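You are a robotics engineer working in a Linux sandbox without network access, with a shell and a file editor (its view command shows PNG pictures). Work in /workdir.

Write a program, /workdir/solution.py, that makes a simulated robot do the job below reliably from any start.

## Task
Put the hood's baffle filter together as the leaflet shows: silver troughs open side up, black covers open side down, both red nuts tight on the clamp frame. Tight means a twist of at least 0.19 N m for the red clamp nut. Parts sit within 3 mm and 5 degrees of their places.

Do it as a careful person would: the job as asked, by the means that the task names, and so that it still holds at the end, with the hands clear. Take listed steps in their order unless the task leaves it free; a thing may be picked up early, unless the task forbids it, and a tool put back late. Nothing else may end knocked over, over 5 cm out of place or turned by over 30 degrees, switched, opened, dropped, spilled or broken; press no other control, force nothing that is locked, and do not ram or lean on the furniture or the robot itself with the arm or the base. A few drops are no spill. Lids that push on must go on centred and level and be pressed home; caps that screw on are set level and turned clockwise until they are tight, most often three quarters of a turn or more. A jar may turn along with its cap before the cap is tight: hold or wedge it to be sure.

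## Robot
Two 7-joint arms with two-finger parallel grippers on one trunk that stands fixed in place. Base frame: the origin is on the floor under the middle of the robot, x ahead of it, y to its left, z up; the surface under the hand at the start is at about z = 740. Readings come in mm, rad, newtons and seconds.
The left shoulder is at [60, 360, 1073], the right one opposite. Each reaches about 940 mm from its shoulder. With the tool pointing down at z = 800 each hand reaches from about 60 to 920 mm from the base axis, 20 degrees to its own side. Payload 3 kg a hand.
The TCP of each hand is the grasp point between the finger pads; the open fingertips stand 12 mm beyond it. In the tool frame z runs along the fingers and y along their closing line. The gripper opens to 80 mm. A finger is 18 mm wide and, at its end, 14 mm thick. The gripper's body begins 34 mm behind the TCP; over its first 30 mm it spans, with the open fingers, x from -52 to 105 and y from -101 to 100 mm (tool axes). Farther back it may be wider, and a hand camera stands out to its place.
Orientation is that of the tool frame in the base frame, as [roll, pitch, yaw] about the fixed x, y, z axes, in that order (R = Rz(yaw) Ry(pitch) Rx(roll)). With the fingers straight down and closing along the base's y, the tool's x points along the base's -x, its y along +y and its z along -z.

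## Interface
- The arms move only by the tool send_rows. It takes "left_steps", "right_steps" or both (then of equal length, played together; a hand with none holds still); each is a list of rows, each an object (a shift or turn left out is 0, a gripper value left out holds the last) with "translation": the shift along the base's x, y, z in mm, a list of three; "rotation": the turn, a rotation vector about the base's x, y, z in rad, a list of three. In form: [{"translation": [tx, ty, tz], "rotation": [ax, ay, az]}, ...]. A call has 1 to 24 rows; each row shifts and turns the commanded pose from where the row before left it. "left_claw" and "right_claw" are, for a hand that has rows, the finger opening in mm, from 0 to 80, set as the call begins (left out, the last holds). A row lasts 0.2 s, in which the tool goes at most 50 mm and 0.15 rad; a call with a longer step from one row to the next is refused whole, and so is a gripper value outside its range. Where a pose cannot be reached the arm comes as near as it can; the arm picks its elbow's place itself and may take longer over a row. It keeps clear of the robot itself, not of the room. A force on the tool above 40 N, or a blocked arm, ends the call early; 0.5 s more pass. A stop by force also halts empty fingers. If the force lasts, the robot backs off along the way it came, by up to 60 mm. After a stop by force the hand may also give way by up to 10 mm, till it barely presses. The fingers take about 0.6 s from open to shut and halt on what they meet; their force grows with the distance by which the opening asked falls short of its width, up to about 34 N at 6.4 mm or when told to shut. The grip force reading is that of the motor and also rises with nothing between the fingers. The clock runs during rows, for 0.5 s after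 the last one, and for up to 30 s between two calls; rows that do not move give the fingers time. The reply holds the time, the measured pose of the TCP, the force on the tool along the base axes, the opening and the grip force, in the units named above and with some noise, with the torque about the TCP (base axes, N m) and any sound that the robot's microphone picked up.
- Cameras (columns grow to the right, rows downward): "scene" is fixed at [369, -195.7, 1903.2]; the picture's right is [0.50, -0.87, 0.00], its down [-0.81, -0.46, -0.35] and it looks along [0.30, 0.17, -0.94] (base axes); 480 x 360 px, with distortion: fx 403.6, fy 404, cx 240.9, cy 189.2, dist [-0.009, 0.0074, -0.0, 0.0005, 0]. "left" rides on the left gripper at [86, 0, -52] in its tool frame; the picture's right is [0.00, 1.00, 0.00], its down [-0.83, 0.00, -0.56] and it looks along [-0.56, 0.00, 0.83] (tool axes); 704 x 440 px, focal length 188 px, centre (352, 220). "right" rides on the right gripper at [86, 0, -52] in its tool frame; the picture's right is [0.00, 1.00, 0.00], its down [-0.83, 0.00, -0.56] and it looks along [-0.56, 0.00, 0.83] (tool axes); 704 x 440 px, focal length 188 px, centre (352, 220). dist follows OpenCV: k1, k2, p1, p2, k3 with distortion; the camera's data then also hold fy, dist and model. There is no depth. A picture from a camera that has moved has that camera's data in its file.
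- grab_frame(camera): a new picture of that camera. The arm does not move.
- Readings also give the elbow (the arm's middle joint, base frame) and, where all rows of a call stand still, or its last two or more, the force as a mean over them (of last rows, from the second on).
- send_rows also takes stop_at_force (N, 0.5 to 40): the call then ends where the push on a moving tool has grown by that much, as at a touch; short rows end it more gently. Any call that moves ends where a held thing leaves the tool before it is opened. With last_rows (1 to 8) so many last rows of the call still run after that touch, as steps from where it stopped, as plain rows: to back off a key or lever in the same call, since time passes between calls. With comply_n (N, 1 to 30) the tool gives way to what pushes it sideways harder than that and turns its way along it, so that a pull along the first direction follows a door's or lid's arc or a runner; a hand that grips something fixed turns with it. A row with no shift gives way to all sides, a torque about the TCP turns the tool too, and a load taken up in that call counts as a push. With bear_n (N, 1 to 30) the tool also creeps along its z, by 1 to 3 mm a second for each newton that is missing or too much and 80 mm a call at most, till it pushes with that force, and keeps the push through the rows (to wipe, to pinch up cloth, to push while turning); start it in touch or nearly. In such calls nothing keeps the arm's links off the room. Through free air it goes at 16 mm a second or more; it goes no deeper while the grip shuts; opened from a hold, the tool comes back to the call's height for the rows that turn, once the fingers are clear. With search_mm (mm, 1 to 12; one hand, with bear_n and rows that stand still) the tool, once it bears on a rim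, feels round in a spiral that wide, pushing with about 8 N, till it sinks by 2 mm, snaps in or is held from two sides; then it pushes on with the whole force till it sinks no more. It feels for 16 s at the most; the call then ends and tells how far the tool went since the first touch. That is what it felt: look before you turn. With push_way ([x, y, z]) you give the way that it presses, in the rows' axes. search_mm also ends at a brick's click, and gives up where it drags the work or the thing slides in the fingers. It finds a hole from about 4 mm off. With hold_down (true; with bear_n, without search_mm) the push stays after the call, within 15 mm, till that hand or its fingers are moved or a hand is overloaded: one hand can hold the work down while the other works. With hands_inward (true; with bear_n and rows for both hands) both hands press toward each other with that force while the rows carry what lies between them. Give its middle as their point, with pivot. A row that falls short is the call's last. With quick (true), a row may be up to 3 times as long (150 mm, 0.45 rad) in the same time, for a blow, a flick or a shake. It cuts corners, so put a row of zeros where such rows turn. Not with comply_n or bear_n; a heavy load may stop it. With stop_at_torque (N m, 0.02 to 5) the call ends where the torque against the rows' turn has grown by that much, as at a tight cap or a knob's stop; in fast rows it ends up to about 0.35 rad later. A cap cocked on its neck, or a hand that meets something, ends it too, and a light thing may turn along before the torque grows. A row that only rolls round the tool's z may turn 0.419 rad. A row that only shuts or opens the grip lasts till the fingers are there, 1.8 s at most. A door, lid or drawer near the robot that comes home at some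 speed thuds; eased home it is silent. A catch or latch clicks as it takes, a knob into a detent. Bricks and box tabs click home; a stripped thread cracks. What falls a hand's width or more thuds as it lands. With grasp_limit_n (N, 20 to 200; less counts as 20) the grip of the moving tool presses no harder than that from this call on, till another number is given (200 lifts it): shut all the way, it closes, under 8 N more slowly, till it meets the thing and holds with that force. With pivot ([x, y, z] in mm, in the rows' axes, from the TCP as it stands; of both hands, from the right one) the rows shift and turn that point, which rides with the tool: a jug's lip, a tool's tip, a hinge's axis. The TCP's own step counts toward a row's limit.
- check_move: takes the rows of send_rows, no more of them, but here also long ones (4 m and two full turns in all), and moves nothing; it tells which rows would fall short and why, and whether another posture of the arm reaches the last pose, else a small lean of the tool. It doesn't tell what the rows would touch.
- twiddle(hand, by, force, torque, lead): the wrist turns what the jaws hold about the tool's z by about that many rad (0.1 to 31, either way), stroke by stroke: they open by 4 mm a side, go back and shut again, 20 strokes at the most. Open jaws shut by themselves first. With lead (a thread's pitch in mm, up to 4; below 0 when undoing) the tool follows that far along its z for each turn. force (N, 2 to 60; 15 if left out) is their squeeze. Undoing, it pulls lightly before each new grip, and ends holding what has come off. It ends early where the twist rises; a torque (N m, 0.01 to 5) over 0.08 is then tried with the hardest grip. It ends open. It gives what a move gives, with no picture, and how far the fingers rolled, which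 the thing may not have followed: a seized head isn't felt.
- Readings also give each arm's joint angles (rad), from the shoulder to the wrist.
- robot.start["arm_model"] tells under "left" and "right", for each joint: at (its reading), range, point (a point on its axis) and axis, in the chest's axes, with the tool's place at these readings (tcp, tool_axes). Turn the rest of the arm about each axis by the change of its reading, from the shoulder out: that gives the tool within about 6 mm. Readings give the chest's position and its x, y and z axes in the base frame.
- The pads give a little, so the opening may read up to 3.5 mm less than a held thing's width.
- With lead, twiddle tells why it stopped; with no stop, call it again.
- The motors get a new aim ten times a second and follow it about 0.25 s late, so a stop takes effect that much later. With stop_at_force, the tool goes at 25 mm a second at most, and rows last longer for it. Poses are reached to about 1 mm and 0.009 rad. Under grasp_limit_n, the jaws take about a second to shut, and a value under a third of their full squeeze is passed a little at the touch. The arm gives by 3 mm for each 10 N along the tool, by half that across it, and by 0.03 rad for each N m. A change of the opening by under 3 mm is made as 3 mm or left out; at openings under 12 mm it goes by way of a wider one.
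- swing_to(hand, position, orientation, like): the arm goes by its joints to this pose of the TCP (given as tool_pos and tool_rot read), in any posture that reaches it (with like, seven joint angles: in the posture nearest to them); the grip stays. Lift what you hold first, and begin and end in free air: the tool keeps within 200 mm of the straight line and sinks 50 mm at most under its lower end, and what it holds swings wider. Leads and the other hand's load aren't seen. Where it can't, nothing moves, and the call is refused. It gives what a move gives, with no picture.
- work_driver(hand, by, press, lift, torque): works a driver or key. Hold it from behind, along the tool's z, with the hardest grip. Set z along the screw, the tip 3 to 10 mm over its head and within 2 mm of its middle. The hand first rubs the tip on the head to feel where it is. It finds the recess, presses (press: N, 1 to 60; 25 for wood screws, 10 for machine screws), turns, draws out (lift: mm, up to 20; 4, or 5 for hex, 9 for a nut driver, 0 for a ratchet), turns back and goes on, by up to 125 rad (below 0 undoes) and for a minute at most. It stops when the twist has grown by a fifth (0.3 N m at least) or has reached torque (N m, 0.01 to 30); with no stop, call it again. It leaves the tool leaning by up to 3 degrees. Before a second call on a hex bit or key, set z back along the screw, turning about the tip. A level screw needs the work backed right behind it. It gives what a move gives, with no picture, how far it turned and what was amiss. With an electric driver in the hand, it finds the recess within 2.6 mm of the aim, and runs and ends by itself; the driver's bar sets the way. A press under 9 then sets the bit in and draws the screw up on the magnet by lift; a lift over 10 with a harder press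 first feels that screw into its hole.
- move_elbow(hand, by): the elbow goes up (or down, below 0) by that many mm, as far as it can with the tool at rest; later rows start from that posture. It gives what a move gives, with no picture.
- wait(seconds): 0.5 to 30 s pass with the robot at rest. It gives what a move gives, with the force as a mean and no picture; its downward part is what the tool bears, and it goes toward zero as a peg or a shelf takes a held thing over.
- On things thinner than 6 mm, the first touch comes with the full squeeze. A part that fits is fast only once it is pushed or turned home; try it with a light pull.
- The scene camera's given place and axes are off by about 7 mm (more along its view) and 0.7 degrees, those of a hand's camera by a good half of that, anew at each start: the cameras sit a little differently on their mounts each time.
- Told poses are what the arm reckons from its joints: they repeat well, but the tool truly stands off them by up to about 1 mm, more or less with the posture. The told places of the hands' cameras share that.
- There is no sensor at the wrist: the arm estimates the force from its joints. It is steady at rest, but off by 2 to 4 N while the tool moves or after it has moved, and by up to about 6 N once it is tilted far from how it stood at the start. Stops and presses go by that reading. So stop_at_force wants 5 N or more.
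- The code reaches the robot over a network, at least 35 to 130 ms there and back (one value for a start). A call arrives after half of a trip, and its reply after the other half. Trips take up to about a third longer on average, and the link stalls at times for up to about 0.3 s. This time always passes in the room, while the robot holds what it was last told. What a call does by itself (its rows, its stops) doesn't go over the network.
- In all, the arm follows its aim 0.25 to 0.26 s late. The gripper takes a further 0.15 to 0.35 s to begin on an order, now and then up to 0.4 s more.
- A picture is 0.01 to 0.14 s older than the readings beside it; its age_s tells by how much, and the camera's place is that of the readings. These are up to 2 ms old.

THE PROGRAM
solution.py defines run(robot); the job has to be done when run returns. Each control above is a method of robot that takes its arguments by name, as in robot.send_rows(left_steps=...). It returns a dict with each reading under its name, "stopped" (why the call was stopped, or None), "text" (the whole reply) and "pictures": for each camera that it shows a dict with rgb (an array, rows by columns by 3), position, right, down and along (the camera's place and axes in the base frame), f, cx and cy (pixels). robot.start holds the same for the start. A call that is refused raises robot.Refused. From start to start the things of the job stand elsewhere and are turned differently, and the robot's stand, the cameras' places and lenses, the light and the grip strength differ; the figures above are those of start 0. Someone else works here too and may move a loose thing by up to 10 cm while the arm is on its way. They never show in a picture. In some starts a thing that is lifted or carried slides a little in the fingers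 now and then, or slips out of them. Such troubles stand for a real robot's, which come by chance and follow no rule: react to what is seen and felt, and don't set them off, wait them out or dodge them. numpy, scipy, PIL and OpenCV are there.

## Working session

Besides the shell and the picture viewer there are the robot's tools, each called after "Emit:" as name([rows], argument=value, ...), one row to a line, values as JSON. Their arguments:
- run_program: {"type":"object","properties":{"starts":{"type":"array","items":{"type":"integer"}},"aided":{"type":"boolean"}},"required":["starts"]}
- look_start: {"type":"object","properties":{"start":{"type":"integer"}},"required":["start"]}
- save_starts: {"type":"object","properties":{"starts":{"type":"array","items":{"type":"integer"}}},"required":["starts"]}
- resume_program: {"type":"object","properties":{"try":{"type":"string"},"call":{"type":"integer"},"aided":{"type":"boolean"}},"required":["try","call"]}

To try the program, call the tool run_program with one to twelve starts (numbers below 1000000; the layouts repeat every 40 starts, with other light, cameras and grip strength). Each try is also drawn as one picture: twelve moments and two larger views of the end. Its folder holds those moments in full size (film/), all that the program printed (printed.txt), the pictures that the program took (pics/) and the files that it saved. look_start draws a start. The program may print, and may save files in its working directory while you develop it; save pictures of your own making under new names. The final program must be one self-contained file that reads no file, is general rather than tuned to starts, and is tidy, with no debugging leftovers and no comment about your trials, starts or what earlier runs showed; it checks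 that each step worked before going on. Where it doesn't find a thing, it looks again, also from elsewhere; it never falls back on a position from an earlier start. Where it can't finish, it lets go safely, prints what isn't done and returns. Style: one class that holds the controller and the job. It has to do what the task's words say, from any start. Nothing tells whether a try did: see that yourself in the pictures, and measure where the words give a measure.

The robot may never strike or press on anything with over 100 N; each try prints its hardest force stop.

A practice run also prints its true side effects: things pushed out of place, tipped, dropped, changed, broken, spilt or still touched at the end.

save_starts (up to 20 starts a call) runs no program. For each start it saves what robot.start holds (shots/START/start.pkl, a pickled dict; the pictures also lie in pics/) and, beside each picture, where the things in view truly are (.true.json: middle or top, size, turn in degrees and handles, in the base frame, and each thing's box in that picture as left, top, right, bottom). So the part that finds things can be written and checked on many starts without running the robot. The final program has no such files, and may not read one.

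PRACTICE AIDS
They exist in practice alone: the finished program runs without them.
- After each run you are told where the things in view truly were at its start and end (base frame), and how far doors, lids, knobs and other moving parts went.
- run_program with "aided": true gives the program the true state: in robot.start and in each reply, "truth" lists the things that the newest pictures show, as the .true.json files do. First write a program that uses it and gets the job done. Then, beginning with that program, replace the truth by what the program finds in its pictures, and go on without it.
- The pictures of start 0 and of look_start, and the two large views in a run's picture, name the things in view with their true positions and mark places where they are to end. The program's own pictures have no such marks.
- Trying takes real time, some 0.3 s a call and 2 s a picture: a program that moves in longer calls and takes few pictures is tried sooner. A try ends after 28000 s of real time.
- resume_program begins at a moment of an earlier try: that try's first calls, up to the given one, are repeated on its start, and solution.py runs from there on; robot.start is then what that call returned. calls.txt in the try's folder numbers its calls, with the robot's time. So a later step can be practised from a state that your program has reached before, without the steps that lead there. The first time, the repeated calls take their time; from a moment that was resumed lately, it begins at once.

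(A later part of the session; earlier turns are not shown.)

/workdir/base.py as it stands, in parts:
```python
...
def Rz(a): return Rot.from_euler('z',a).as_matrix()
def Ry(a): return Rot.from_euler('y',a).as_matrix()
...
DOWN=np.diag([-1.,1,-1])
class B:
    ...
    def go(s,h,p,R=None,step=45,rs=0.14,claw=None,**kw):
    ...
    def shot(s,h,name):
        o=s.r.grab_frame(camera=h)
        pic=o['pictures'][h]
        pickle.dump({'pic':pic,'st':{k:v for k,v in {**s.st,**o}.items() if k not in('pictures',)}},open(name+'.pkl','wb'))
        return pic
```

```bash
cd /workdir; ls runs/004_start0 runs/004_start0/pics; head -c 5000 runs/004_start0/printed.txt; cat runs/004_start0/calls.txt | cut -c1-150
```

```text
runs/004_start0:
calls.txt
cl1.pkl
cl2.pkl
cov1.pkl
film
film.png
fr1.pkl
fr2.pkl
fr3.pkl
fr4.pkl
leaf1.pkl
leaf2.pkl
leaf3.pkl
leaf4.pkl
leaf5.pkl
nut1.pkl
pics
printed.txt
solution.py
tr1.pkl

runs/004_start0/pics:
000_left.json
000_left.png
000_right.json
000_right.png
000_scene.json
000_scene.png
003_right.json
003_right.png
005_right.json
005_right.png
008_right.json
008_right.png
010_right.json
010_right.png
012_right.json
012_right.png
015_right.json
015_right.png
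017_right.json
017_right.png
019_right.json
019_right.png
022_right.json
022_right.png
024_right.json
024_right.png
027_right.json
027_right.png
029_right.json
029_right.png
031_right.json
031_right.png
034_right.json
034_right.png
['stopped', 'text', 'clock', 'left_tool_pos', 'left_tool_rot', 'left_contact_force', 'left_wrist_torque', 'left_opening', 'left_grip_force', 'left_joint angles', 'left_elbow', 'right_tool_pos', 'right_tool_rot', 'right_contact_force', 'right_wrist_torque', 'right_opening', 'right_grip_force', 'right_joint angles', 'right_elbow', 'chest position', 'chest axes', 'truth', 'pictures', 'arm_model']
[{'name': 'filter frame', 'centre': [686.0, 39.0, 760.0], 'size': [240.0, 200.0, 40.0], 'yaw': 84.0, 'tilt': 0, 'foot_top_z': [740.0, 780.0]}, {'name': 'silver trough', 'centre': [508.0, 270.0, 747.0], 'size': [40.0, 160.0, 14.0], 'yaw': 36.0, 'tilt': 0, 'foot_top_z': [740.0, 754.0]}, {'name': 'silver trough', 'centre': [485.0, 55.0, 747.0], 'size': [40.0, 160.0, 14.0], 'yaw': 36.0, 'tilt': 0, 'foot_top_z': [740.0, 754.0]}, {'name': 'silver trough', 'centre': [660.0, 270.0, 747.0], 'size': [40.0, 160.0, 14.0], 'yaw': 22.0, 'tilt': 0, 'foot_top_z': [740.0, 754.0]}, {'name': 'silver trough', 'centre': [790.0, 275.0, 747.0], 'size': [40.0, 160.0, 14.0], 'yaw': 1.0, 'tilt': 0, 'foot_top_z': [740.0, 754.0]}, {'name': 'black cover', 'centre': [753.0, 438.0, 747.0], 'size': [40.0, 186.0, 14.0], 'yaw': -87.0, 'tilt': 0, 'foot_top_z': [740.0, 754.0]}, {'name': 'black cover', 'centre': [777.0, 518.0, 747.0], 'size': [40.0, 186.0, 14.0], 'yaw': 78.0, 'tilt': 0, 'foot_top_z': [740.0, 754.0]}, {'name': 'black cover', 'centre': [438.0, -274.0, 747.0], 'size': [40.0, 186.0, 14.0], 'yaw': 150.0, 'tilt': 0, 'foot_top_z': [740.0, 754.0]}, {'name': 'clamp frame', 'centre':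 [734.0, -244.0, 756.0], 'size': [240.0, 200.0, 32.0], 'yaw': -90.0, 'tilt': 0, 'foot_top_z': [740.0, 772.0]}, {'name': 'red clamp nut', 'centre': [541.0, -271.0, 747.0], 'size': [26.0, 26.0, 15.0], 'yaw': -146.0, 'tilt': 0, 'foot_top_z': [740.0, 755.0]}, {'name': 'red clamp nut', 'centre': [715.0, -474.0, 747.0], 'size': [26.0, 26.0, 15.0], 'yaw': 133.0, 'tilt': 0, 'foot_top_z': [740.0, 755.0]}]
right go [ 700.  -60. 1050.] err [ 0.4 -0.5  0.3] [-0.0036  0.004  -0.0006] t 1.6
clock: 1.6
left_tool_pos: [560.8, 323.7, 1053.2]
left_tool_rot: [3.14, -0.002, -3.141]
left_contact_force: [1.4, -0.7, -0.1]
left_wrist_torque: [0.04, 0.08, 0.02]
left_opening: 80.0
left_grip_force: 0.0
left_joint angles: [0.01, -0.113, 0.059, 2.25, 0.007, 1.007, 0.066]
left_elbow: [106.0, 354.9, 1396.1]
right_tool_pos: [700.4, -60.5, 1050.3]
right_tool_rot: [-3.138, -0.004, 3.141]
right_contact_force: [-1.1, 0.9, 0.2]
right_wrist_torque: [-0.2, -0.14, 0.15]
right_opening: 80.0
right_grip_force: 0.1
right_joint angles: [0.319, 0.531, 0.157, 1.375, -0.086, 1.244, 0.483]
right_elbow: [274.9, -275.1, 1304.0]
right joints allow a turn about the tool's z of: [1.745, -4.363]
chest position: [-0.1, -0.2, 1073.0]
chest axes: [[1.0, 0.0, 0.0001], [0.0, 1.0, 0.0002], [-0.0001, -0.0002, 1.0]]
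['stopped', 'text', 'clock', 'left_tool_pos', 'left_tool_rot', 'left_contact_force', 'left_wrist_torque', 'left_opening', 'left_grip_force', 'left_joint angles', 'left_elbow', 'right_tool_pos', 'right_tool_rot', 'right_contact_force', 'right_wrist_torque', 'right_opening', 'right_grip_force', 'right_joint angles', 'right_elbow', "right joints allow a turn about the tool's z of", 'chest position', 'chest axes', 'truth', 'pictures'] []
right go [ 800.  -60. 1000.] err [-1.4 -0.1  0.1] [ 0.003  -0.004   0.0004] t 3.3
right go [ 860. -100. 1000.] err [ 0.7  0.  -1. ] [-0.0005  0.003   0.0013] t 4.5
right go [ 860.   40. 1000.] err [-0.5  0.3  0.1] [-0.0013  0.001   0.0007] t 6.3
right go [ 860. -100.  900.] err [0.2 0.9 0.6] [ 0.0013 -0.004   0.0025] t 8.0
right go [860.  40. 900.] err [-0.2 -0.7 -0.4] [-0.0013 -0.      0.0007] t 9.9
right go [720.  39. 880.] err [-0.2  0.1 -0.1] [-0.0006 -0.002  -0.0006] t 11.7
right go [690.  39. 820.] err [ 0.1 -1.   0.9] [-0.0026 -0.002  -0.0016] t 12.9
right go [760.  39. 820.] err [-0.9 -0.6 -0.2] [ 0.0016  0.005  -0.0016] t 14.6
right go [700.  39. 820.] err [ 1.9  1.  -0.5] [-0.004  -0.0016 -0.0004] t 17.8
right go [ 700. -244.  840.] err [-1.4  0.2 -0.2] [ 0.0066 -0.     -0.0056] t 21.0
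right go [ 734. -244.  820.] err [-0.2  0.3  1.4] [ 0.     -0.0006  0.0036] t 24.3
right go [ 541. -271.  800.] err [ 0.2 -0.4 -0.4] [-0.0016 -0.007   0.0016] t 27.8
right go [ 438. -274.  800.] err [-1.   0.1 -0.7] [0.0004 0.004  0.0036] t 29.2
right go [485.  55. 800.] err [ 0.4 -0.4  0.4] [-0.0056  0.003  -0.0016] t 31.7
clock: 31.7
left_tool_pos: [560.8, 324.0, 1053.0]
left_tool_rot: [3.14, -0.002, -3.141]
left_contact_force: [0.6, 0.7, -0.1]
left_wrist_torque: [-0.19, 0.13, -0.01]
left_opening: 80.0
left_grip_force: 0.1
left_joint angles: [0.01, -0.113, 0.059, 2.25, 0.007, 1.007, 0.066]
left_elbow: [106.0, 354.9, 1396.1]
right_tool_pos: [485.4, 54.6, 800.4]
right_tool_rot: [-3.136, -0.003, 3.14]
right_contact_force: [-0.8, 0.6, -0.2]
right_wrist_torque: [-0.04, -0.04, 0.11]
right_opening: 80.0
right_grip_force: 0.0
right_joint angles: [0.684, 0.569, 0.086, 2.035, -0.091, 0.546, 0.836]
right_el1 1.6 s send_rows
2 3.3 s send_rows
3 3.5 s grab_frame
4 4.5 s send_rows
5 4.7 s grab_frame
6 6.3 s send_rows
7 6.4 s grab_frame
8 8.0 s send_rows
9 8.1 s grab_frame
10 9.9 s send_rows
11 10.1 s grab_frame
12 11.7 s send_rows
13 11.9 s grab_frame
14 12.9 s send_rows
15 13.1 s grab_frame
16 14.6 s send_rows
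17 14.8 s grab_frame
18 17.8 s send_rows
19 18.0 s grab_frame
20 21.0 s send_rows
21 21.2 s grab_frame
22 24.3 s send_rows
23 24.7 s grab_frame
24 27.8 s send_rows
25 27.9 s grab_frame
26 29.2 s send_rows
27 29.4 s grab_frame
28 31.7 s send_rows
29 31.9 s grab_frame
```

```bash
cd /workdir; cat > vt.py <<'E'
import pickle,cv2,numpy as np,sys
def L(p): return pickle.load(open(p,'rb'))
def mont(ims,cols,out,scale=1):
    ims=[cv2.resize(i,None,fx=scale,fy=scale,interpolation=cv2.INTER_CUBIC) if scale!=1 else i for i in ims]
    H=max(i.shape[0] for i in ims);W=max(i.shape[1] for i in ims)
    ims=[cv2.copyMakeBorder(i if i.ndim==3 else np.dstack([i]*3),0,H-i.shape[0],0,W-i.shape[1],cv2.BORDER_CONSTANT) for i in ims]
    while len(ims)%cols: ims.append(np.zeros_like(ims[0]))
    im=np.vstack([np.hstack(ims[i:i+cols]) for i in range(0,len(ims),cols)])
    cv2.imwrite(out,np.ascontiguousarray(im[...,::-1]))
E
python3 -c "
from vt import *
ims=[L(f'runs/004_start0/leaf{i}.pkl')['pic']['rgb'][::-1,::-1] for i in (2,3,4,5)]
mont(ims,2,'v/a.png',1.4)
ims=[L(f'runs/004_start0/fr{i}.pkl')['pic']['rgb'][::-1,::-1] for i in (1,2,3,4)]
mont(ims,2,'v/b.png',1.4)
ims=[L(f'runs/004_start0/{i}.pkl')['pic']['rgb'][::-1,::-1] for i in ('cl1','cl2','nut1','tr1')]
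mont(ims,2,'v/c.png',1.4)
"
```

```text
(no output)
```

View /workdir/v/a.png

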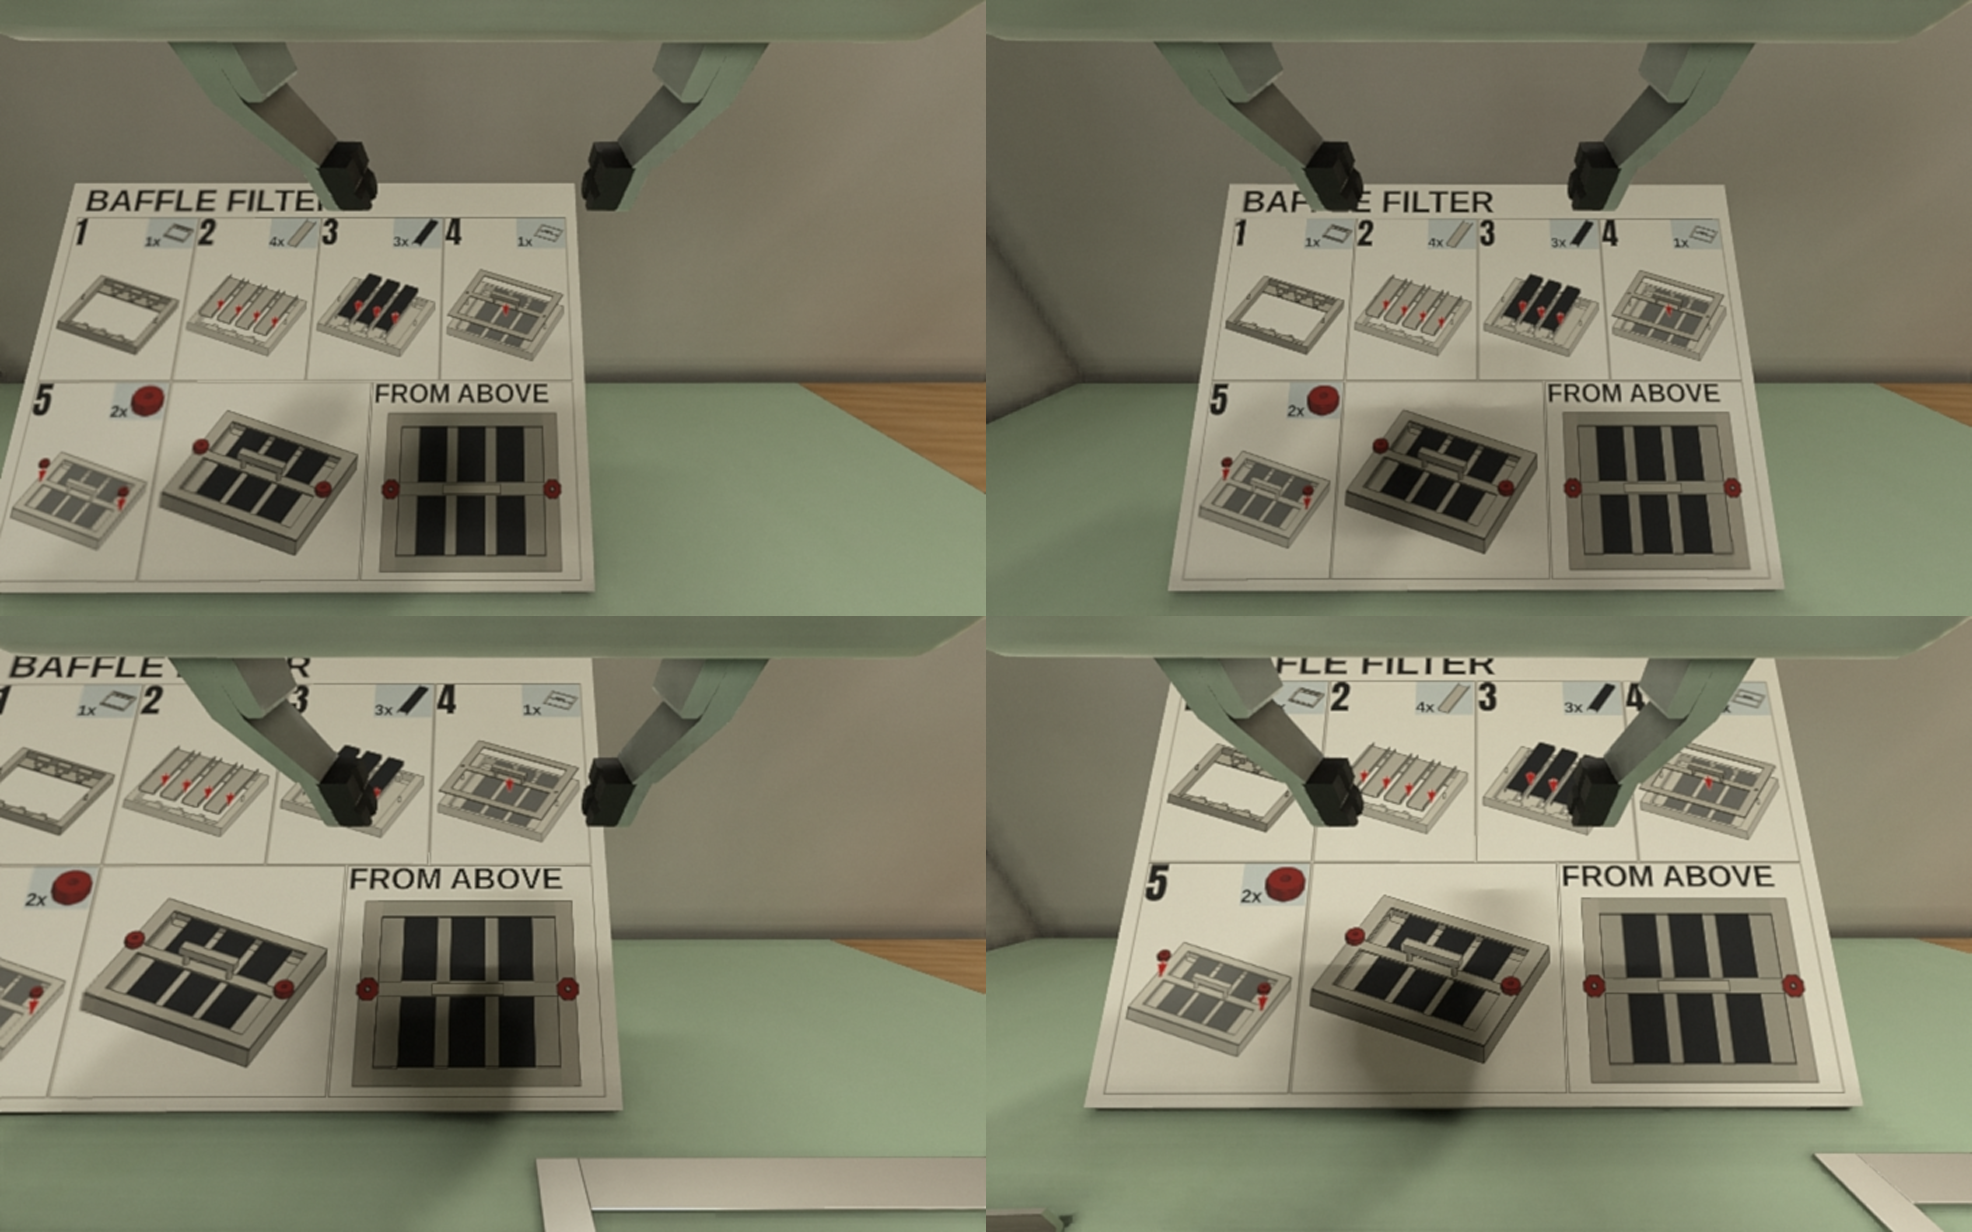

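View /workdir/v/b.png

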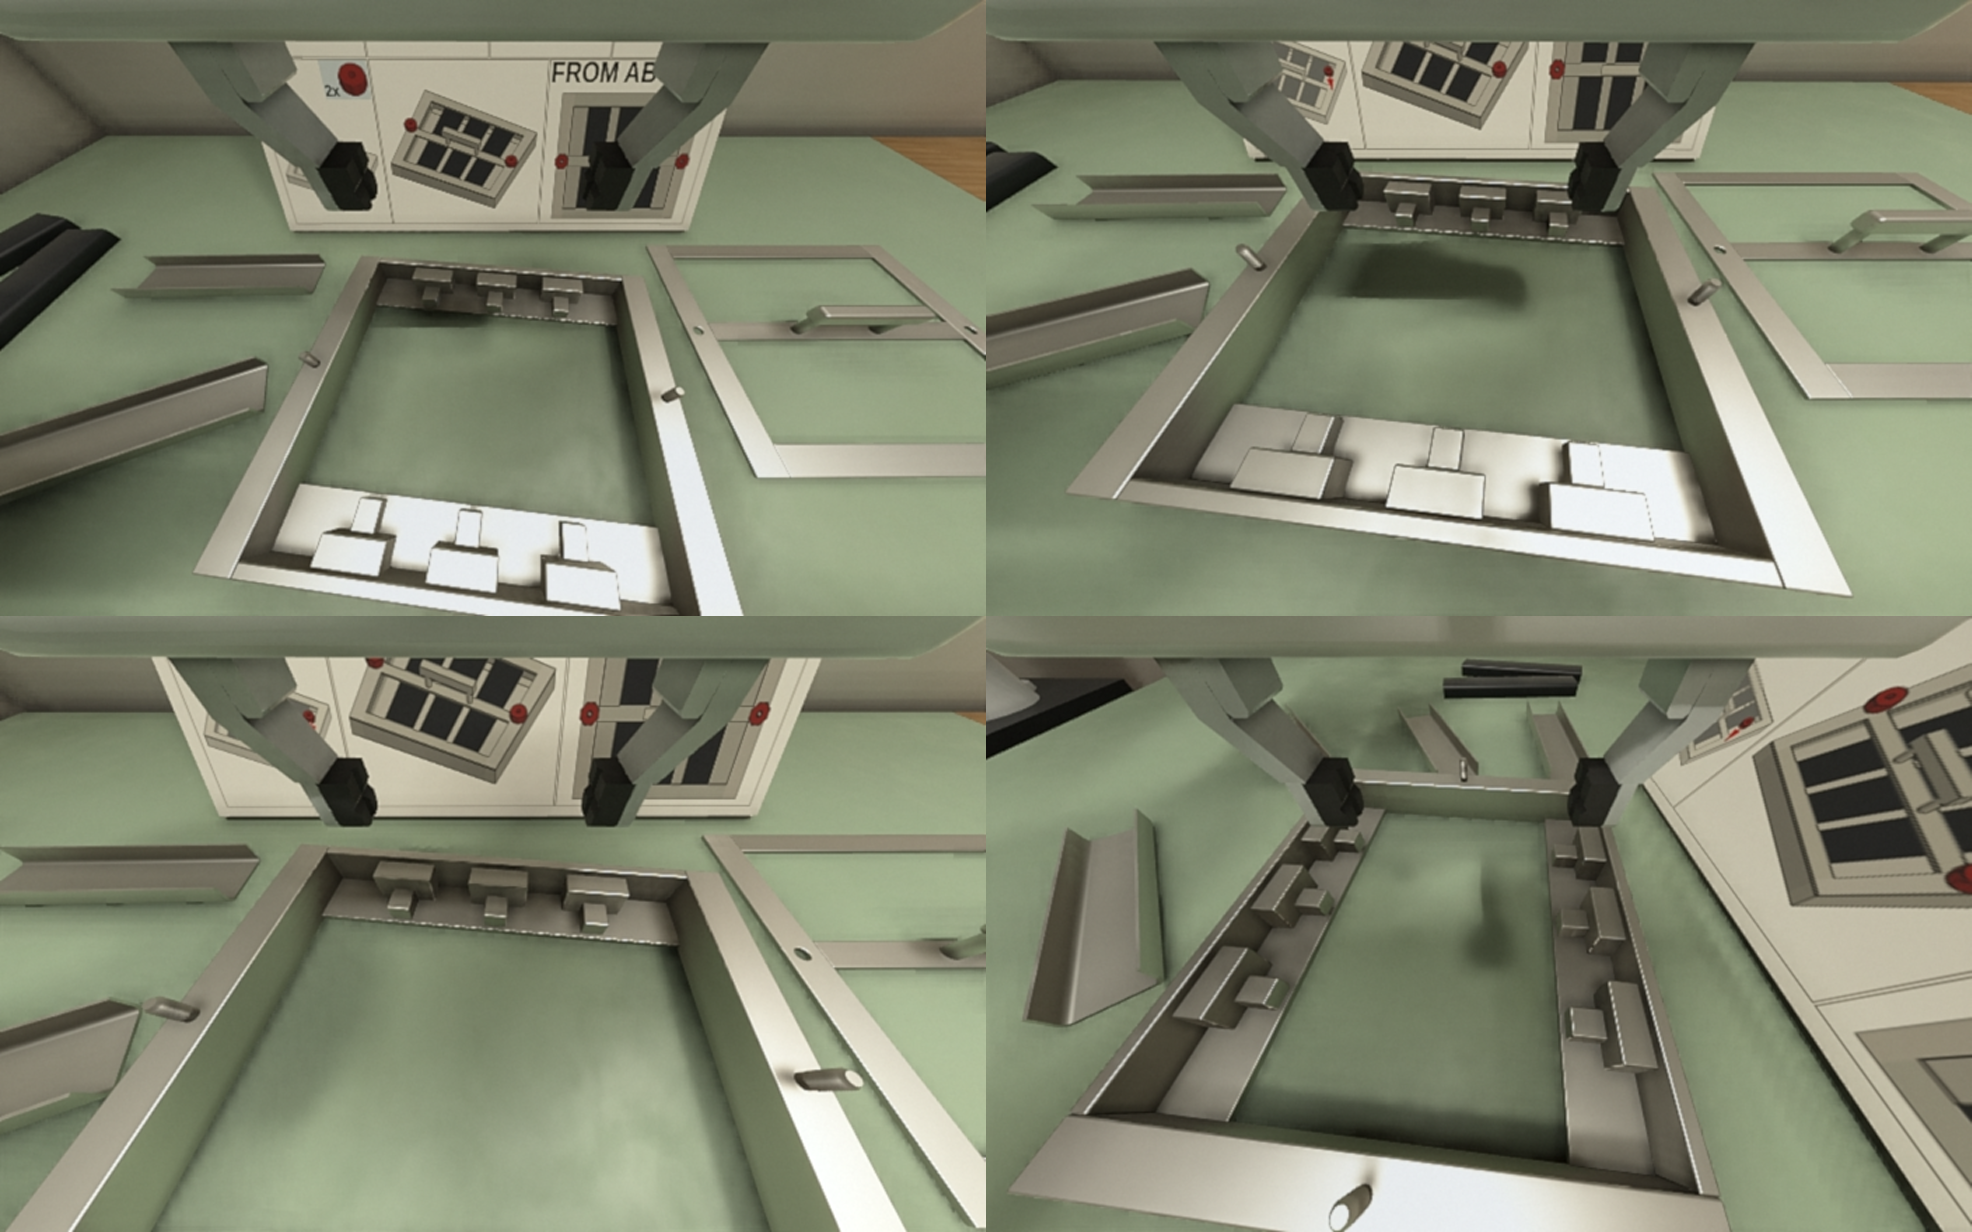

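View /workdir/v/c.png

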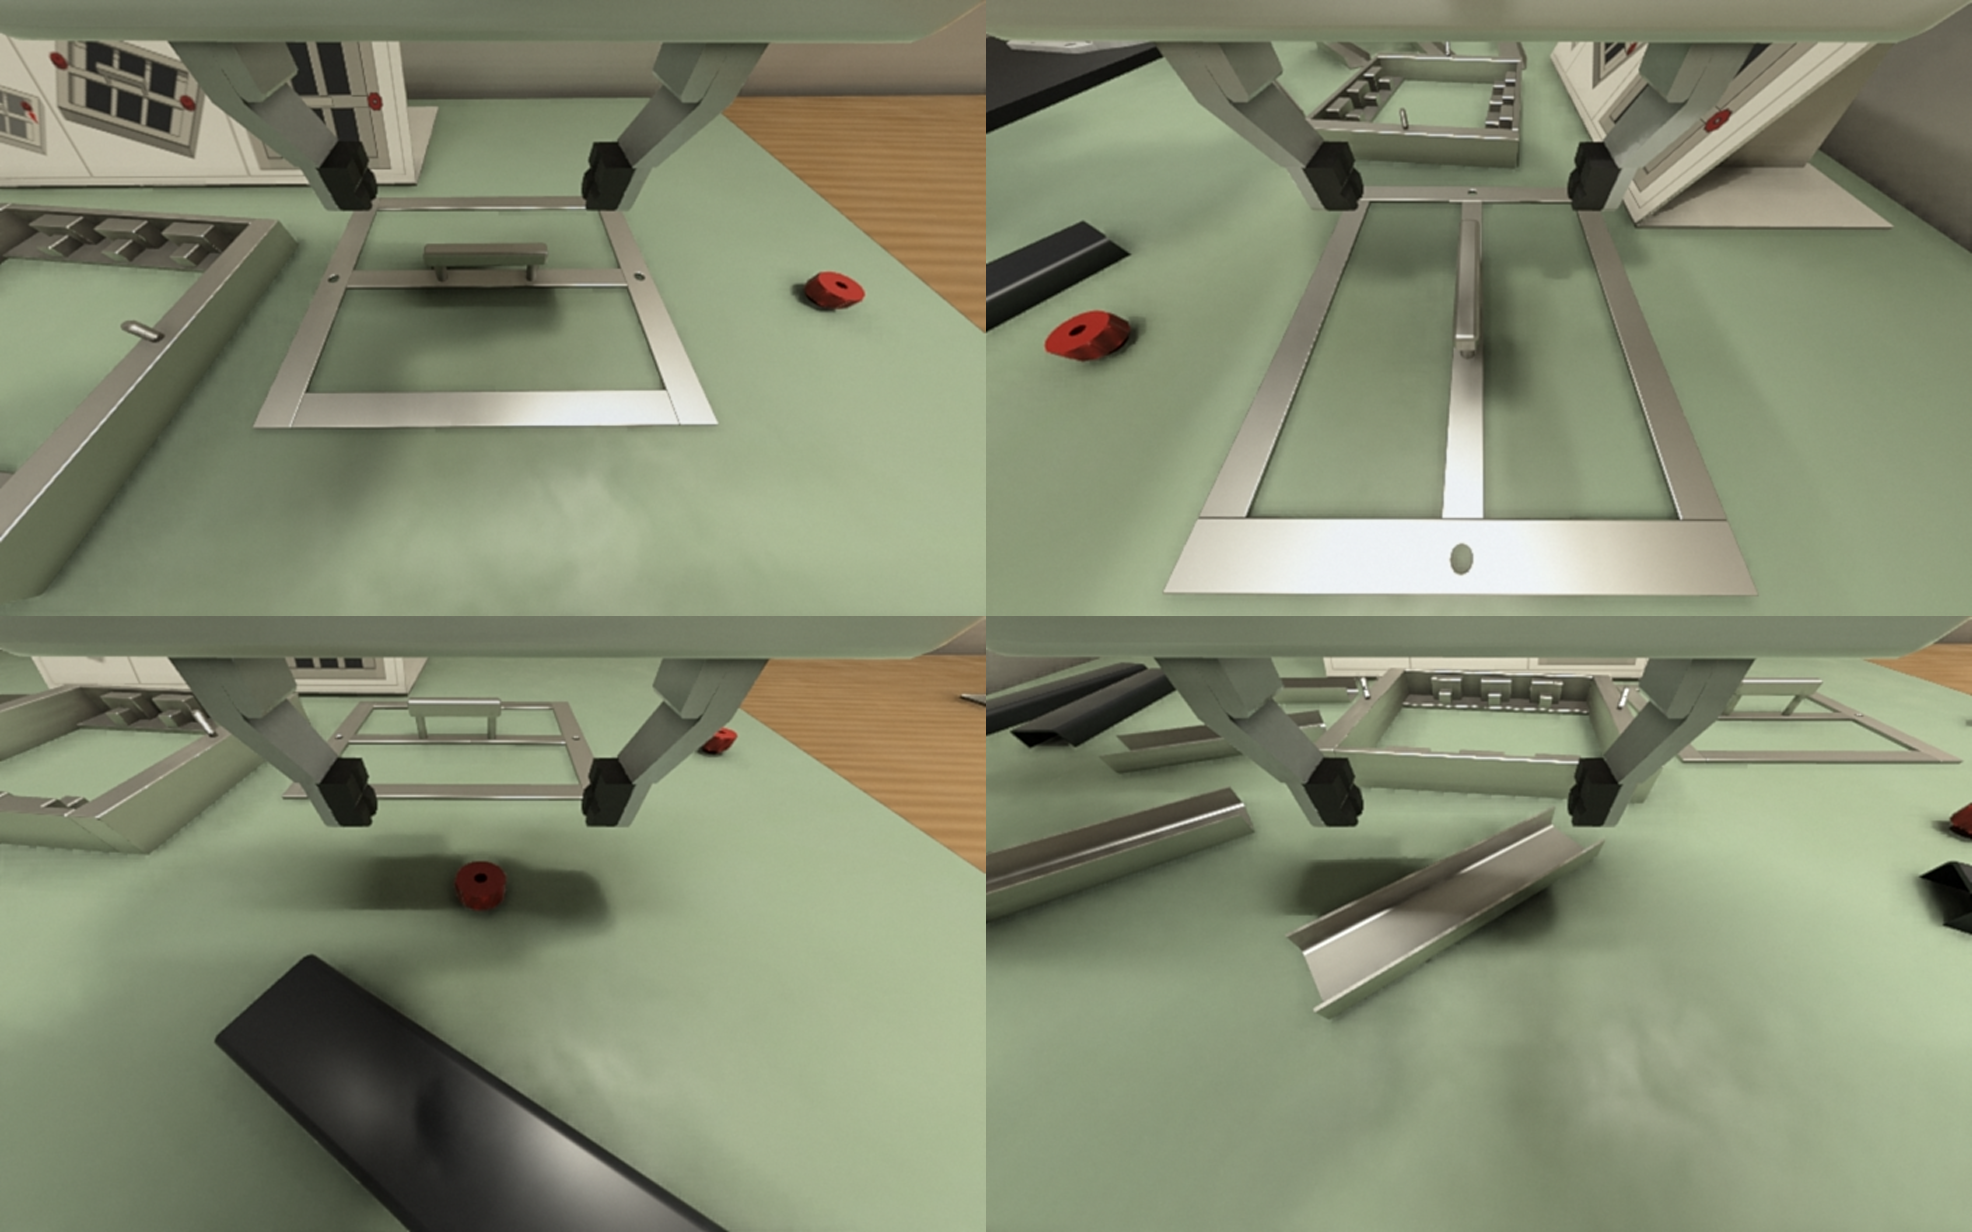

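```bash
cd /workdir; python3 -c "
import pickle,numpy as np
from scipy.spatial.transform import Rotation as Rot
for s in range(0,40,3):
    d=pickle.load(open(f'shots/{s}/start.pkl','rb'))
    o=[]
    for h in ('left','right'):
        p=d['pictures'][h]; R=Rot.from_euler('xyz',d[h+'_tool_rot']).as_matrix()
        o.append((p['f'],p['cx'],p['cy'],p['rgb'].shape[:2],'dist' in p,(R.T@(p['position']-d[h+'_tool_pos'])).round(1).tolist(),(R.T@p['along']).round(2).tolist(),d[h+'_tool_pos']))
    print(s,d['chest position'],d['arm_model']['left']['point'][0],*o[0],o[1][0],o[1][-1])
"
cat base.py > solution.py; cat >> solution.py <<'E'
def run(robot):
    b=B(robot)
    b.go('left',[450,450,1050],DOWN)
    def cam_at(h,name,cam,look,up_hint=None):
        cam=np.array(cam,float); look=np.array(look,float)
        a=look-cam; a/=np.linalg.norm(a)
        yaw=np.arctan2(a[1],a[0]) if up_hint is None else up_hint
        horiz=a[0]*np.cos(yaw)+a[1]*np.sin(yaw)
        pitch=np.arctan2(horiz,-a[2])-np.radians(34.1)
        R=Rz(yaw)@Ry(-pitch)@DOWN
        p=cam-R@np.array([86,0,-52.])
        b.go(h,p,R); b.shot(h,name)
    F=np.array([686,39,740.]); RF=Rz(np.radians(84-90))
    def f(x,y,z): return F+RF@np.array([x,y,z])
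    y0=np.radians(-6)
    b.go('right',[650,39,950],DOWN)
    cam_at('right','f1',f(0,0,160),f(0,0,0),y0)
    cam_at('right','f2',f(-85,0,135),f(-85,0,0),y0)
    cam_at('right','f3',f(-85,50,135),f(-85,50,0),y0)
    cam_at('right','f4',f(0,0,100),f(85,0,0),y0)
    cam_at('right','f5',f(0,50,100),f(85,50,0),y0)
    cam_at('right','f6',f(0,-90,110),f(0,-90,0),y0)
    b.go('right',[650,39,900],DOWN)
    cam_at('right','f7',f(0,0,160),f(0,0,0),y0+1.57)
    cam_at('right','f8',f(-80,-120,110),f(-80,-20,0),y0+1.57)
    cam_at('right','f9',f(0,-190,100),f(0,-90,0),y0+1.57)
    b.go('right',[650,39,900],DOWN)
    cam_at('right','f10',f(0,0,160),f(0,0,0),y0-1.57)
    b.go('right',[650,39,900],DOWN)
    cam_at('right','f11',f(-170,0,90),f(-70,0,0),y0)
    b.go('right',[550,39,900],DOWN)
    F=np.array([485,55,740.]); RF=Rz(np.radians(126))
    cam_at('right','t1',f(0,0,110),f(0,0,0),np.radians(126))
    cam_at('right','t2',f(-130,0,75),f(-30,0,0),np.radians(126))
    cam_at('right','t3',f(-80,0,100),f(-70,0,0),np.radians(126))
    cam_at('right','t4',f(-60,60,75),f(-60,-20,0),np.radians(36))
    b.go('right',[500,-100,900],DOWN)
    F=np.array([438,-274,740.]); RF=Rz(np.radians(60))
    cam_at('right','c1',f(0,0,110),f(0,0,0),np.radians(60))
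    cam_at('right','c2',f(-150,0,75),f(-50,0,0),np.radians(60))
    cam_at('right','c3',f(-60,60,75),f(-60,-20,0),np.radians(-30))
    b.go('right',[500,-200,900],DOWN)
    F=np.array([541,-271,740.]); RF=Rz(0)
    cam_at('right','n1',f(0,0,85),f(30,0,0),0)
    cam_at('right','n2',f(-50,0,75),f(40,0,0),0)
    b.go('right',[600,-200,900],DOWN)
    F=np.array([734,-244,740.])
    cam_at('right','k1',f(0,0,160),f(0,0,0),0)
    cam_at('right','k2',f(-70,0,100),f(20,0,0),0)
    cam_at('right','k3',f(0,-110,100),f(0,-20,0),1.57)
    b.go('right',[600,-200,950],DOWN)
    for w in (80,40,20,8,0):
        b.go('right',[600,-200,950],DOWN,claw=w); b.r.wait(seconds=1); b.shot('right','g%d'%w)
    b.shot('scene','scene')
E
```

```text
0 [0.0, -0.0, 1073.0] [60.0, 360.0, 0.0] 187.5 352.0 220.0 (440, 704) False [86.3, -0.3, -51.7] [-0.56, 0.0, 0.83] [560.9, 324.0, 1053.0] 187.5 [595.9, -239.2, 1011.2]
3 [-0.3, 0.1, 1072.9] [60.0, 360.0, 0.0] 187.5 352.0 220.0 (440, 704) False [86.2, 0.7, -51.7] [-0.56, -0.0, 0.83] [451.3, 276.6, 984.9] 187.5 [408.4, -44.8, 1065.0]
6 [0.1, 0.0, 1072.9] [60.0, 360.0, 0.0] 187.5 352.0 220.0 (440, 704) False [86.2, -0.5, -51.5] [-0.56, 0.0, 0.83] [525.4, 279.8, 987.4] 187.5 [645.4, -256.5, 1048.8]
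9 [0.0, 0.0, 1073.1] [60.0, 360.0, 0.0] 187.5 352.0 220.0 (440, 704) False [86.1, 0.0, -51.5] [-0.56, 0.0, 0.83] [491.6, 238.9, 1028.2] 187.5 [600.3, -180.5, 1001.8]
12 [-0.0, -0.1, 1072.9] [60.0, 360.0, 0.0] 187.5 352.0 220.0 (440, 704) False [86.1, 0.3, -51.6] [-0.56, -0.0, 0.83] [459.8, 275.9, 984.2] 187.5 [543.7, -232.0, 1014.7]
15 [0.0, -0.1, 1073.1] [60.0, 360.0, 0.0] 187.5 352.0 220.0 (440, 704) False [86.5, -0.5, -51.5] [-0.56, 0.0, 0.83] [233.4, 614.1, 1089.1] 187.5 [479.8, -71.3, 1042.9]
18 [-0.1, -0.0, 1073.0] [60.0, 360.0, 0.0] 187.5 352.0 220.0 (440, 704) False [86.3, 0.4, -51.2] [-0.56, 0.0, 0.83] [555.0, 402.4, 1058.4] 187.5 [634.0, -155.1, 1024.4]
21 [0.0, -0.2, 1073.1] [60.0, 360.0, 0.0] 187.5 352.0 220.0 (440, 704) False [86.6, 0.5, -51.5] [-0.56, -0.0, 0.83] [483.5, 363.3, 1074.8] 187.5 [613.8, -102.8, 1068.6]
24 [0.0, -0.1, 1073.0] [60.0, 360.0, 0.0] 187.5 352.0 220.0 (440, 704) False [86.3, -0.5, -51.5] [-0.56, -0.0, 0.83] [554.6, 251.3, 1044.7] 187.5 [629.9, -232.5, 1070.1]
27 [-0.1, 0.1, 1073.1] [60.0, 360.0, 0.0] 187.5 352.0 220.0 (440, 704) False [85.9, -0.4, -51.6] [-0.56, -0.0, 0.83] [472.9, 284.7, 1020.8] 187.5 [540.8, -86.6, 1013.7]
30 [-0.2, 0.0, 1073.0] [60.0, 360.0, 0.0] 187.5 352.0 220.0 (440, 704) False [86.8, 0.2, -51.3] [-0.56, 0.0, 0.83] [523.4, 359.1, 988.5] 187.5 [479.8, -70.8, 1003.2]
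33 [-0.2, 0.1, 1073.1] [60.0, 360.0, 0.0] 187.5 352.0 220.0 (440, 704) False [86.0, 0.3, -51.3] [-0.56, -0.0, 0.83] [542.4, 174.3, 988.3] 187.5 [549.5, -248.5, 1077.5]
36 [0.1, 0.1, 1073.1] [60.0, 360.0, 0.0] 187.5 352.0 220.0 (440, 704) False [86.7, -0.2, -51.6] [-0.56, -0.0, 0.83] [557.0, 259.9, 998.9] 187.5 [567.2, -227.5, 1031.9]
39 [-0.1, 0.0, 1073.1] [60.0, 360.0, 0.0] 187.5 352.0 220.0 (440, 704) False [86.0, -0.4, -51.5] [-0.56, 0.0, 0.83] [543.2, 365.4, 1037.2] 187.5 [483.4, -42.7, 1002.7]
```

Emit:
run_program(starts=[0], aided=true)

```text
start 0: the program ran to its end; ended at 81 s after 72 calls; force stops 0; side effects: none; picture: runs/005_start0/film.png
truly, at the start (base frame, mm): filter frame middle [686.0, 39.0, 760.0], turned 84.0 degrees; silver trough middle [508.0, 270.0, 747.0], turned 36.0 degrees; silver trough middle [485.0, 55.0, 747.0], turned 36.0 degrees; silver trough middle [660.0, 270.0, 747.0], turned 22.0 degrees; silver trough middle [790.0, 275.0, 747.0], turned 1.0 degrees; black cover middle [753.0, 438.0, 747.0], turned -87.0 degrees; black cover middle [777.0, 518.0, 747.0], turned 78.0 degrees; black cover middle [438.0, -274.0, 747.0], turned 150.0 degrees; clamp frame middle [734.0, -244.0, 756.0], turned -90.0 degrees; red clamp nut middle [541.0, -271.0, 747.0], turned -146.0 degrees; red clamp nut middle [715.0, -474.0, 747.0], turned 133.0 degrees
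truly, at the end (base frame, mm): filter frame middle [687.0, 38.0, 760.0], turned 85.0 degrees; silver trough middle [508.0, 270.0, 747.0], turned 36.0 degrees; silver trough middle [507.0, 76.0, 747.0], turned 44.0 degrees; silver trough middle [660.0, 270.0, 747.0], turned 22.0 degrees; silver trough middle [790.0, 275.0, 747.0], turned 1.0 degrees; black cover middle [753.0, 438.0, 747.0], turned -87.0 degrees; black cover middle [777.0, 518.0, 747.0], turned 78.0 degrees; black cover middle [438.0, -274.0, 747.0], turned 150.0 degrees; clamp frame middle [734.0, -244.0, 756.0], turned -90.0 degrees; red clamp nut middle [541.0, -271.0, 747.0], turned -146.0 degrees; red clamp nut middle [715.0, -474.0, 747.0], turned 133.0 degrees; baffle filter leaflet middle [950.0, 36.0, 873.0], turned -90.0 degrees
002  -0.0056] t 14.3
right go [690.4  80.8 808.7] err [-19.9 -19.5  42.2] [ 0.2015 -0.2251 -0.6555] t 16.5
right go [603.6  20.  810.8] err [-0.2 -0.6  0.2] [-0.0015  0.0017  0.0005] t 18.9
right go [676.1 -56.2 805.2] err [-0.5  0.4 -0.1] [-0.0002  0.0004 -0.0006] t 20.3
right go [650.  39. 900.] err [ 0.8 -0.8 -0.7] [-0.0036 -0.      0.0004] t 23.3
right go [681.6  -2.8 808.7] err [ 0.5 -0.3  0.1] [-0.0008  0.0031 -0.0039] t 26.6
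right go [650.  39. 900.] err [-0.4 -0.5 -0.4] [0.0036 0.002  0.0056] t 30.0
right go [612.4  46.7 800.2] err [ 0.1 -0.8  1.7] [-0.0006 -0.0001  0.002 ] t 31.4
right go [550.  39. 900.] err [ 0.   0.7 -1.4] [ 0.0006 -0.009   0.0016] t 32.8
right go [460.3  89.  758.7] err [-0.5 -0.   0.3] [-0.0061 -0.0101 -0.0004] t 36.9
right go [503.7  29.3 793.9] err [0.3 1.  0.8] [ 0.0001 -0.0004  0.0053] t 39.2
right go [502.1  31.5 753.4] err [0.  0.3 1.5] [ 0.0004 -0.0014 -0.0058] t 41.2
right go [548.9  27.2 783.3] err [ 0.2 -2.6 -2.1] [ 0.0051 -0.0044  0.0026] t 44.7
right go [ 500. -100.  900.] err [-0.4  1.4 -0.1] [-0.0026  0.002  -0.0056] t 46.5
right go [ 459.  -237.6  758.7] err [ 0.8 -0.   0.8] [0.0011 0.0056 0.0017] t 49.0
right go [ 412.1 -318.8  793.9] err [-0.4  0.2  0. ] [-0.0024 -0.0058  0.0012] t 51.6
right go [ 438.6 -343.6  783.3] err [ 0.2 -0.1  0.2] [ 0.0077 -0.0074 -0.0046] t 54.9
right go [ 500. -200.  900.] err [-25.  -55.7 -47.1] [-0.0247 -0.0891 -0.2032] t 57.2
right go [ 611.  -271.   752.9] err [-132.4   14.    96.1] [-0.0415 -0.338  -0.191 ] t 58.1
right go [ 588.  -271.   788.9] err [ 0.4  0.1 -0.5] [-0.0015  0.0019 -0.0008] t 59.5
right go [ 600. -200.  900.] err [-10.3 -48.1 -75.2] [ 0.0032 -0.204  -0.0032] t 61.1
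right go [ 776.1 -244.   808.7] err [-185.4   -3.8   15.7] [ 0.0022 -0.7992 -0.0041] t 61.9
right go [ 756.3 -244.   800.3] err [-157.6   -4.3   21. ] [ 0.0083 -0.0734 -0.0041] t 63.0
right go [ 734.1 -261.7  800.3] err [-125.    11.4   18. ] [ 0.0718 -0.0578 -1.4358] t 64.2
right go [ 600. -200.  950.] err [   7.2  -49.1 -128.7] [ 0.0181 -0.2215  0.1305] t 65.2
right go [ 600. -200.  950.] err [   6.2  -47.3 -125.8] [ 0.017  -0.2215  0.1205] t 66.1
right go [ 600. -200.  950.] err [   4.4  -45.9 -121.9] [ 0.0171 -0.2215  0.1215] t 69.2
right go [ 600. -200.  950.] err [   3.   -45.1 -119.5] [ 0.0186 -0.2264  0.1147] t 72.4
right go [ 600. -200.  950.] err [   2.6  -44.2 -117.3] [ 0.0186 -0.2264  0.1147] t 75.6
right go [ 600. -200.  950.] err [   1.6  -43.1 -115.7] [ 0.0186 -0.2264  0.1147] t 78.8
```

```bash
cd /workdir; cat runs/005_start0/printed.txt | head -24; python3 -c "
from vt import *
for n in ['f1','f5','f7','f8','c3','n1','n2','k1','k2','g80']:
    s=L(f'runs/005_start0/{n}.pkl')['st']; print(n,s['right_joint angles'],s['right_elbow'],s['left_elbow'],s['right_contact_force'])
"
```

```text
left go [ 450.  450. 1050.] err [-0.5  0.3 -0.7] [-0.0036  0.     -0.0006] t 1.4
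right go [650.  39. 950.] err [-0.5 -0.1  0.6] [-0.0036  0.002   0.0004] t 3.5
right go [727.8  34.6 808.7] err [-33.6   0.8  59.6] [-0.0088 -0.2533  0.0452] t 5.0
right go [643.3  43.5 783.7] err [26.4 -5.3 46.5] [-0.0133 -0.1446  0.0209] t 6.3
right go [648.5  93.2 783.7] err [ 19.8 -54.   46.1] [-0.0073 -0.1401  0.0208] t 7.5
right go [776.7  29.5 797.7] err [-0.2  0.2  0. ] [-0.0002  0.0034  0.0011] t 9.5
right go [781.9  79.2 797.7] err [ -5.7 -38.4  -0.4] [-0.0014  0.0015  0.003 ] t 10.9
right go [718.4 -54.9 758.7] err [52.  86.2 35.3] [-6.840e-02 -6.365e-01  6.000e-04] t 12.1
right go [650.  39. 900.] err [-0.6  0.4  1. ] [ 0.0016 -0.002  -0.0056] t 14.3
right go [690.4  80.8 808.7] err [-19.9 -19.5  42.2] [ 0.2015 -0.2251 -0.6555] t 16.5
right go [603.6  20.  810.8] err [-0.2 -0.6  0.2] [-0.0015  0.0017  0.0005] t 18.9
right go [676.1 -56.2 805.2] err [-0.5  0.4 -0.1] [-0.0002  0.0004 -0.0006] t 20.3
right go [650.  39. 900.] err [ 0.8 -0.8 -0.7] [-0.0036 -0.      0.0004] t 23.3
right go [681.6  -2.8 808.7] err [ 0.5 -0.3  0.1] [-0.0008  0.0031 -0.0039] t 26.6
right go [650.  39. 900.] err [-0.4 -0.5 -0.4] [0.0036 0.002  0.0056] t 30.0
right go [612.4  46.7 800.2] err [ 0.1 -0.8  1.7] [-0.0006 -0.0001  0.002 ] t 31.4
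right go [550.  39. 900.] err [ 0.   0.7 -1.4] [ 0.0006 -0.009   0.0016] t 32.8
right go [460.3  89.  758.7] err [-0.5 -0.   0.3] [-0.0061 -0.0101 -0.0004] t 36.9
right go [503.7  29.3 793.9] err [0.3 1.  0.8] [ 0.0001 -0.0004  0.0053] t 39.2
right go [502.1  31.5 753.4] err [0.  0.3 1.5] [ 0.0004 -0.0014 -0.0058] t 41.2
right go [548.9  27.2 783.3] err [ 0.2 -2.6 -2.1] [ 0.0051 -0.0044  0.0026] t 44.7
right go [ 500. -100.  900.] err [-0.4  1.4 -0.1] [-0.0026  0.002  -0.0056] t 46.5
right go [ 459.  -237.6  758.7] err [ 0.8 -0.   0.8] [0.0011 0.0056 0.0017] t 49.0
right go [ 412.1 -318.8  793.9] err [-0.4  0.2  0. ] [-0.0024 -0.0058  0.0012] t 51.6
f1 [0.447, 1.278, 0.195, 0.508, 0.009, 1.642, 0.586] [347.0, -205.2, 1087.1] [3.1, 361.9, 1395.1] [-0.7, 0.8, 0.2]
f5 [0.508, 1.401, 0.054, 0.506, -0.127, 1.148, 0.663] [341.9, -197.9, 1045.1] [3.1, 361.9, 1395.1] [-0.3, 0.3, 0.4]
f7 [0.628, 1.281, 0.066, 0.531, -0.215, 1.637, -0.096] [320.9, -163.9, 1084.0] [3.1, 361.9, 1395.1] [0.7, 0.4, -0.6]
f8 [0.342, 0.696, 0.264, 1.829, -0.105, 0.552, -0.838] [301.0, -251.1, 1264.9] [3.1, 361.9, 1395.1] [-0.5, 1.4, 1.2]
c3 [0.066, 0.393, 0.291, 2.602, 1.588, -0.272, -0.754] [252.0, -324.1, 1335.0] [3.1, 361.9, 1395.1] [1.8, 1.3, 2.2]
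n1 [0.089, 0.452, 0.243, 2.075, 2.857, -0.572, -2.407] [267.9, -322.0, 1322.0] [3.1, 361.9, 1395.1] [-1.5, -0.2, 0.7]
n2 [0.031, 0.695, 0.291, 1.85, 2.489, -0.419, -2.335] [322.2, -328.1, 1265.1] [3.0, 362.0, 1394.1] [-1.9, 0.1, -0.5]
k1 [0.124, 0.686, 0.171, 1.71, 2.854, -0.571, -2.663] [319.0, -313.0, 1266.0] [3.1, 362.0, 1394.9] [-0.1, 0.9, 0.5]
k2 [0.115, 0.709, 0.176, 1.681, 2.848, -0.571, -2.667] [324.0, -314.9, 1260.1] [3.2, 362.1, 1394.0] [-0.8, -0.6, -1.1]
g80 [0.086, 0.716, 0.199, 1.658, 2.864, -0.572, -2.822] [326.2, -320.8, 1257.9] [3.0, 362.0, 1395.1] [-0.6, 0.6, -1.5]
```

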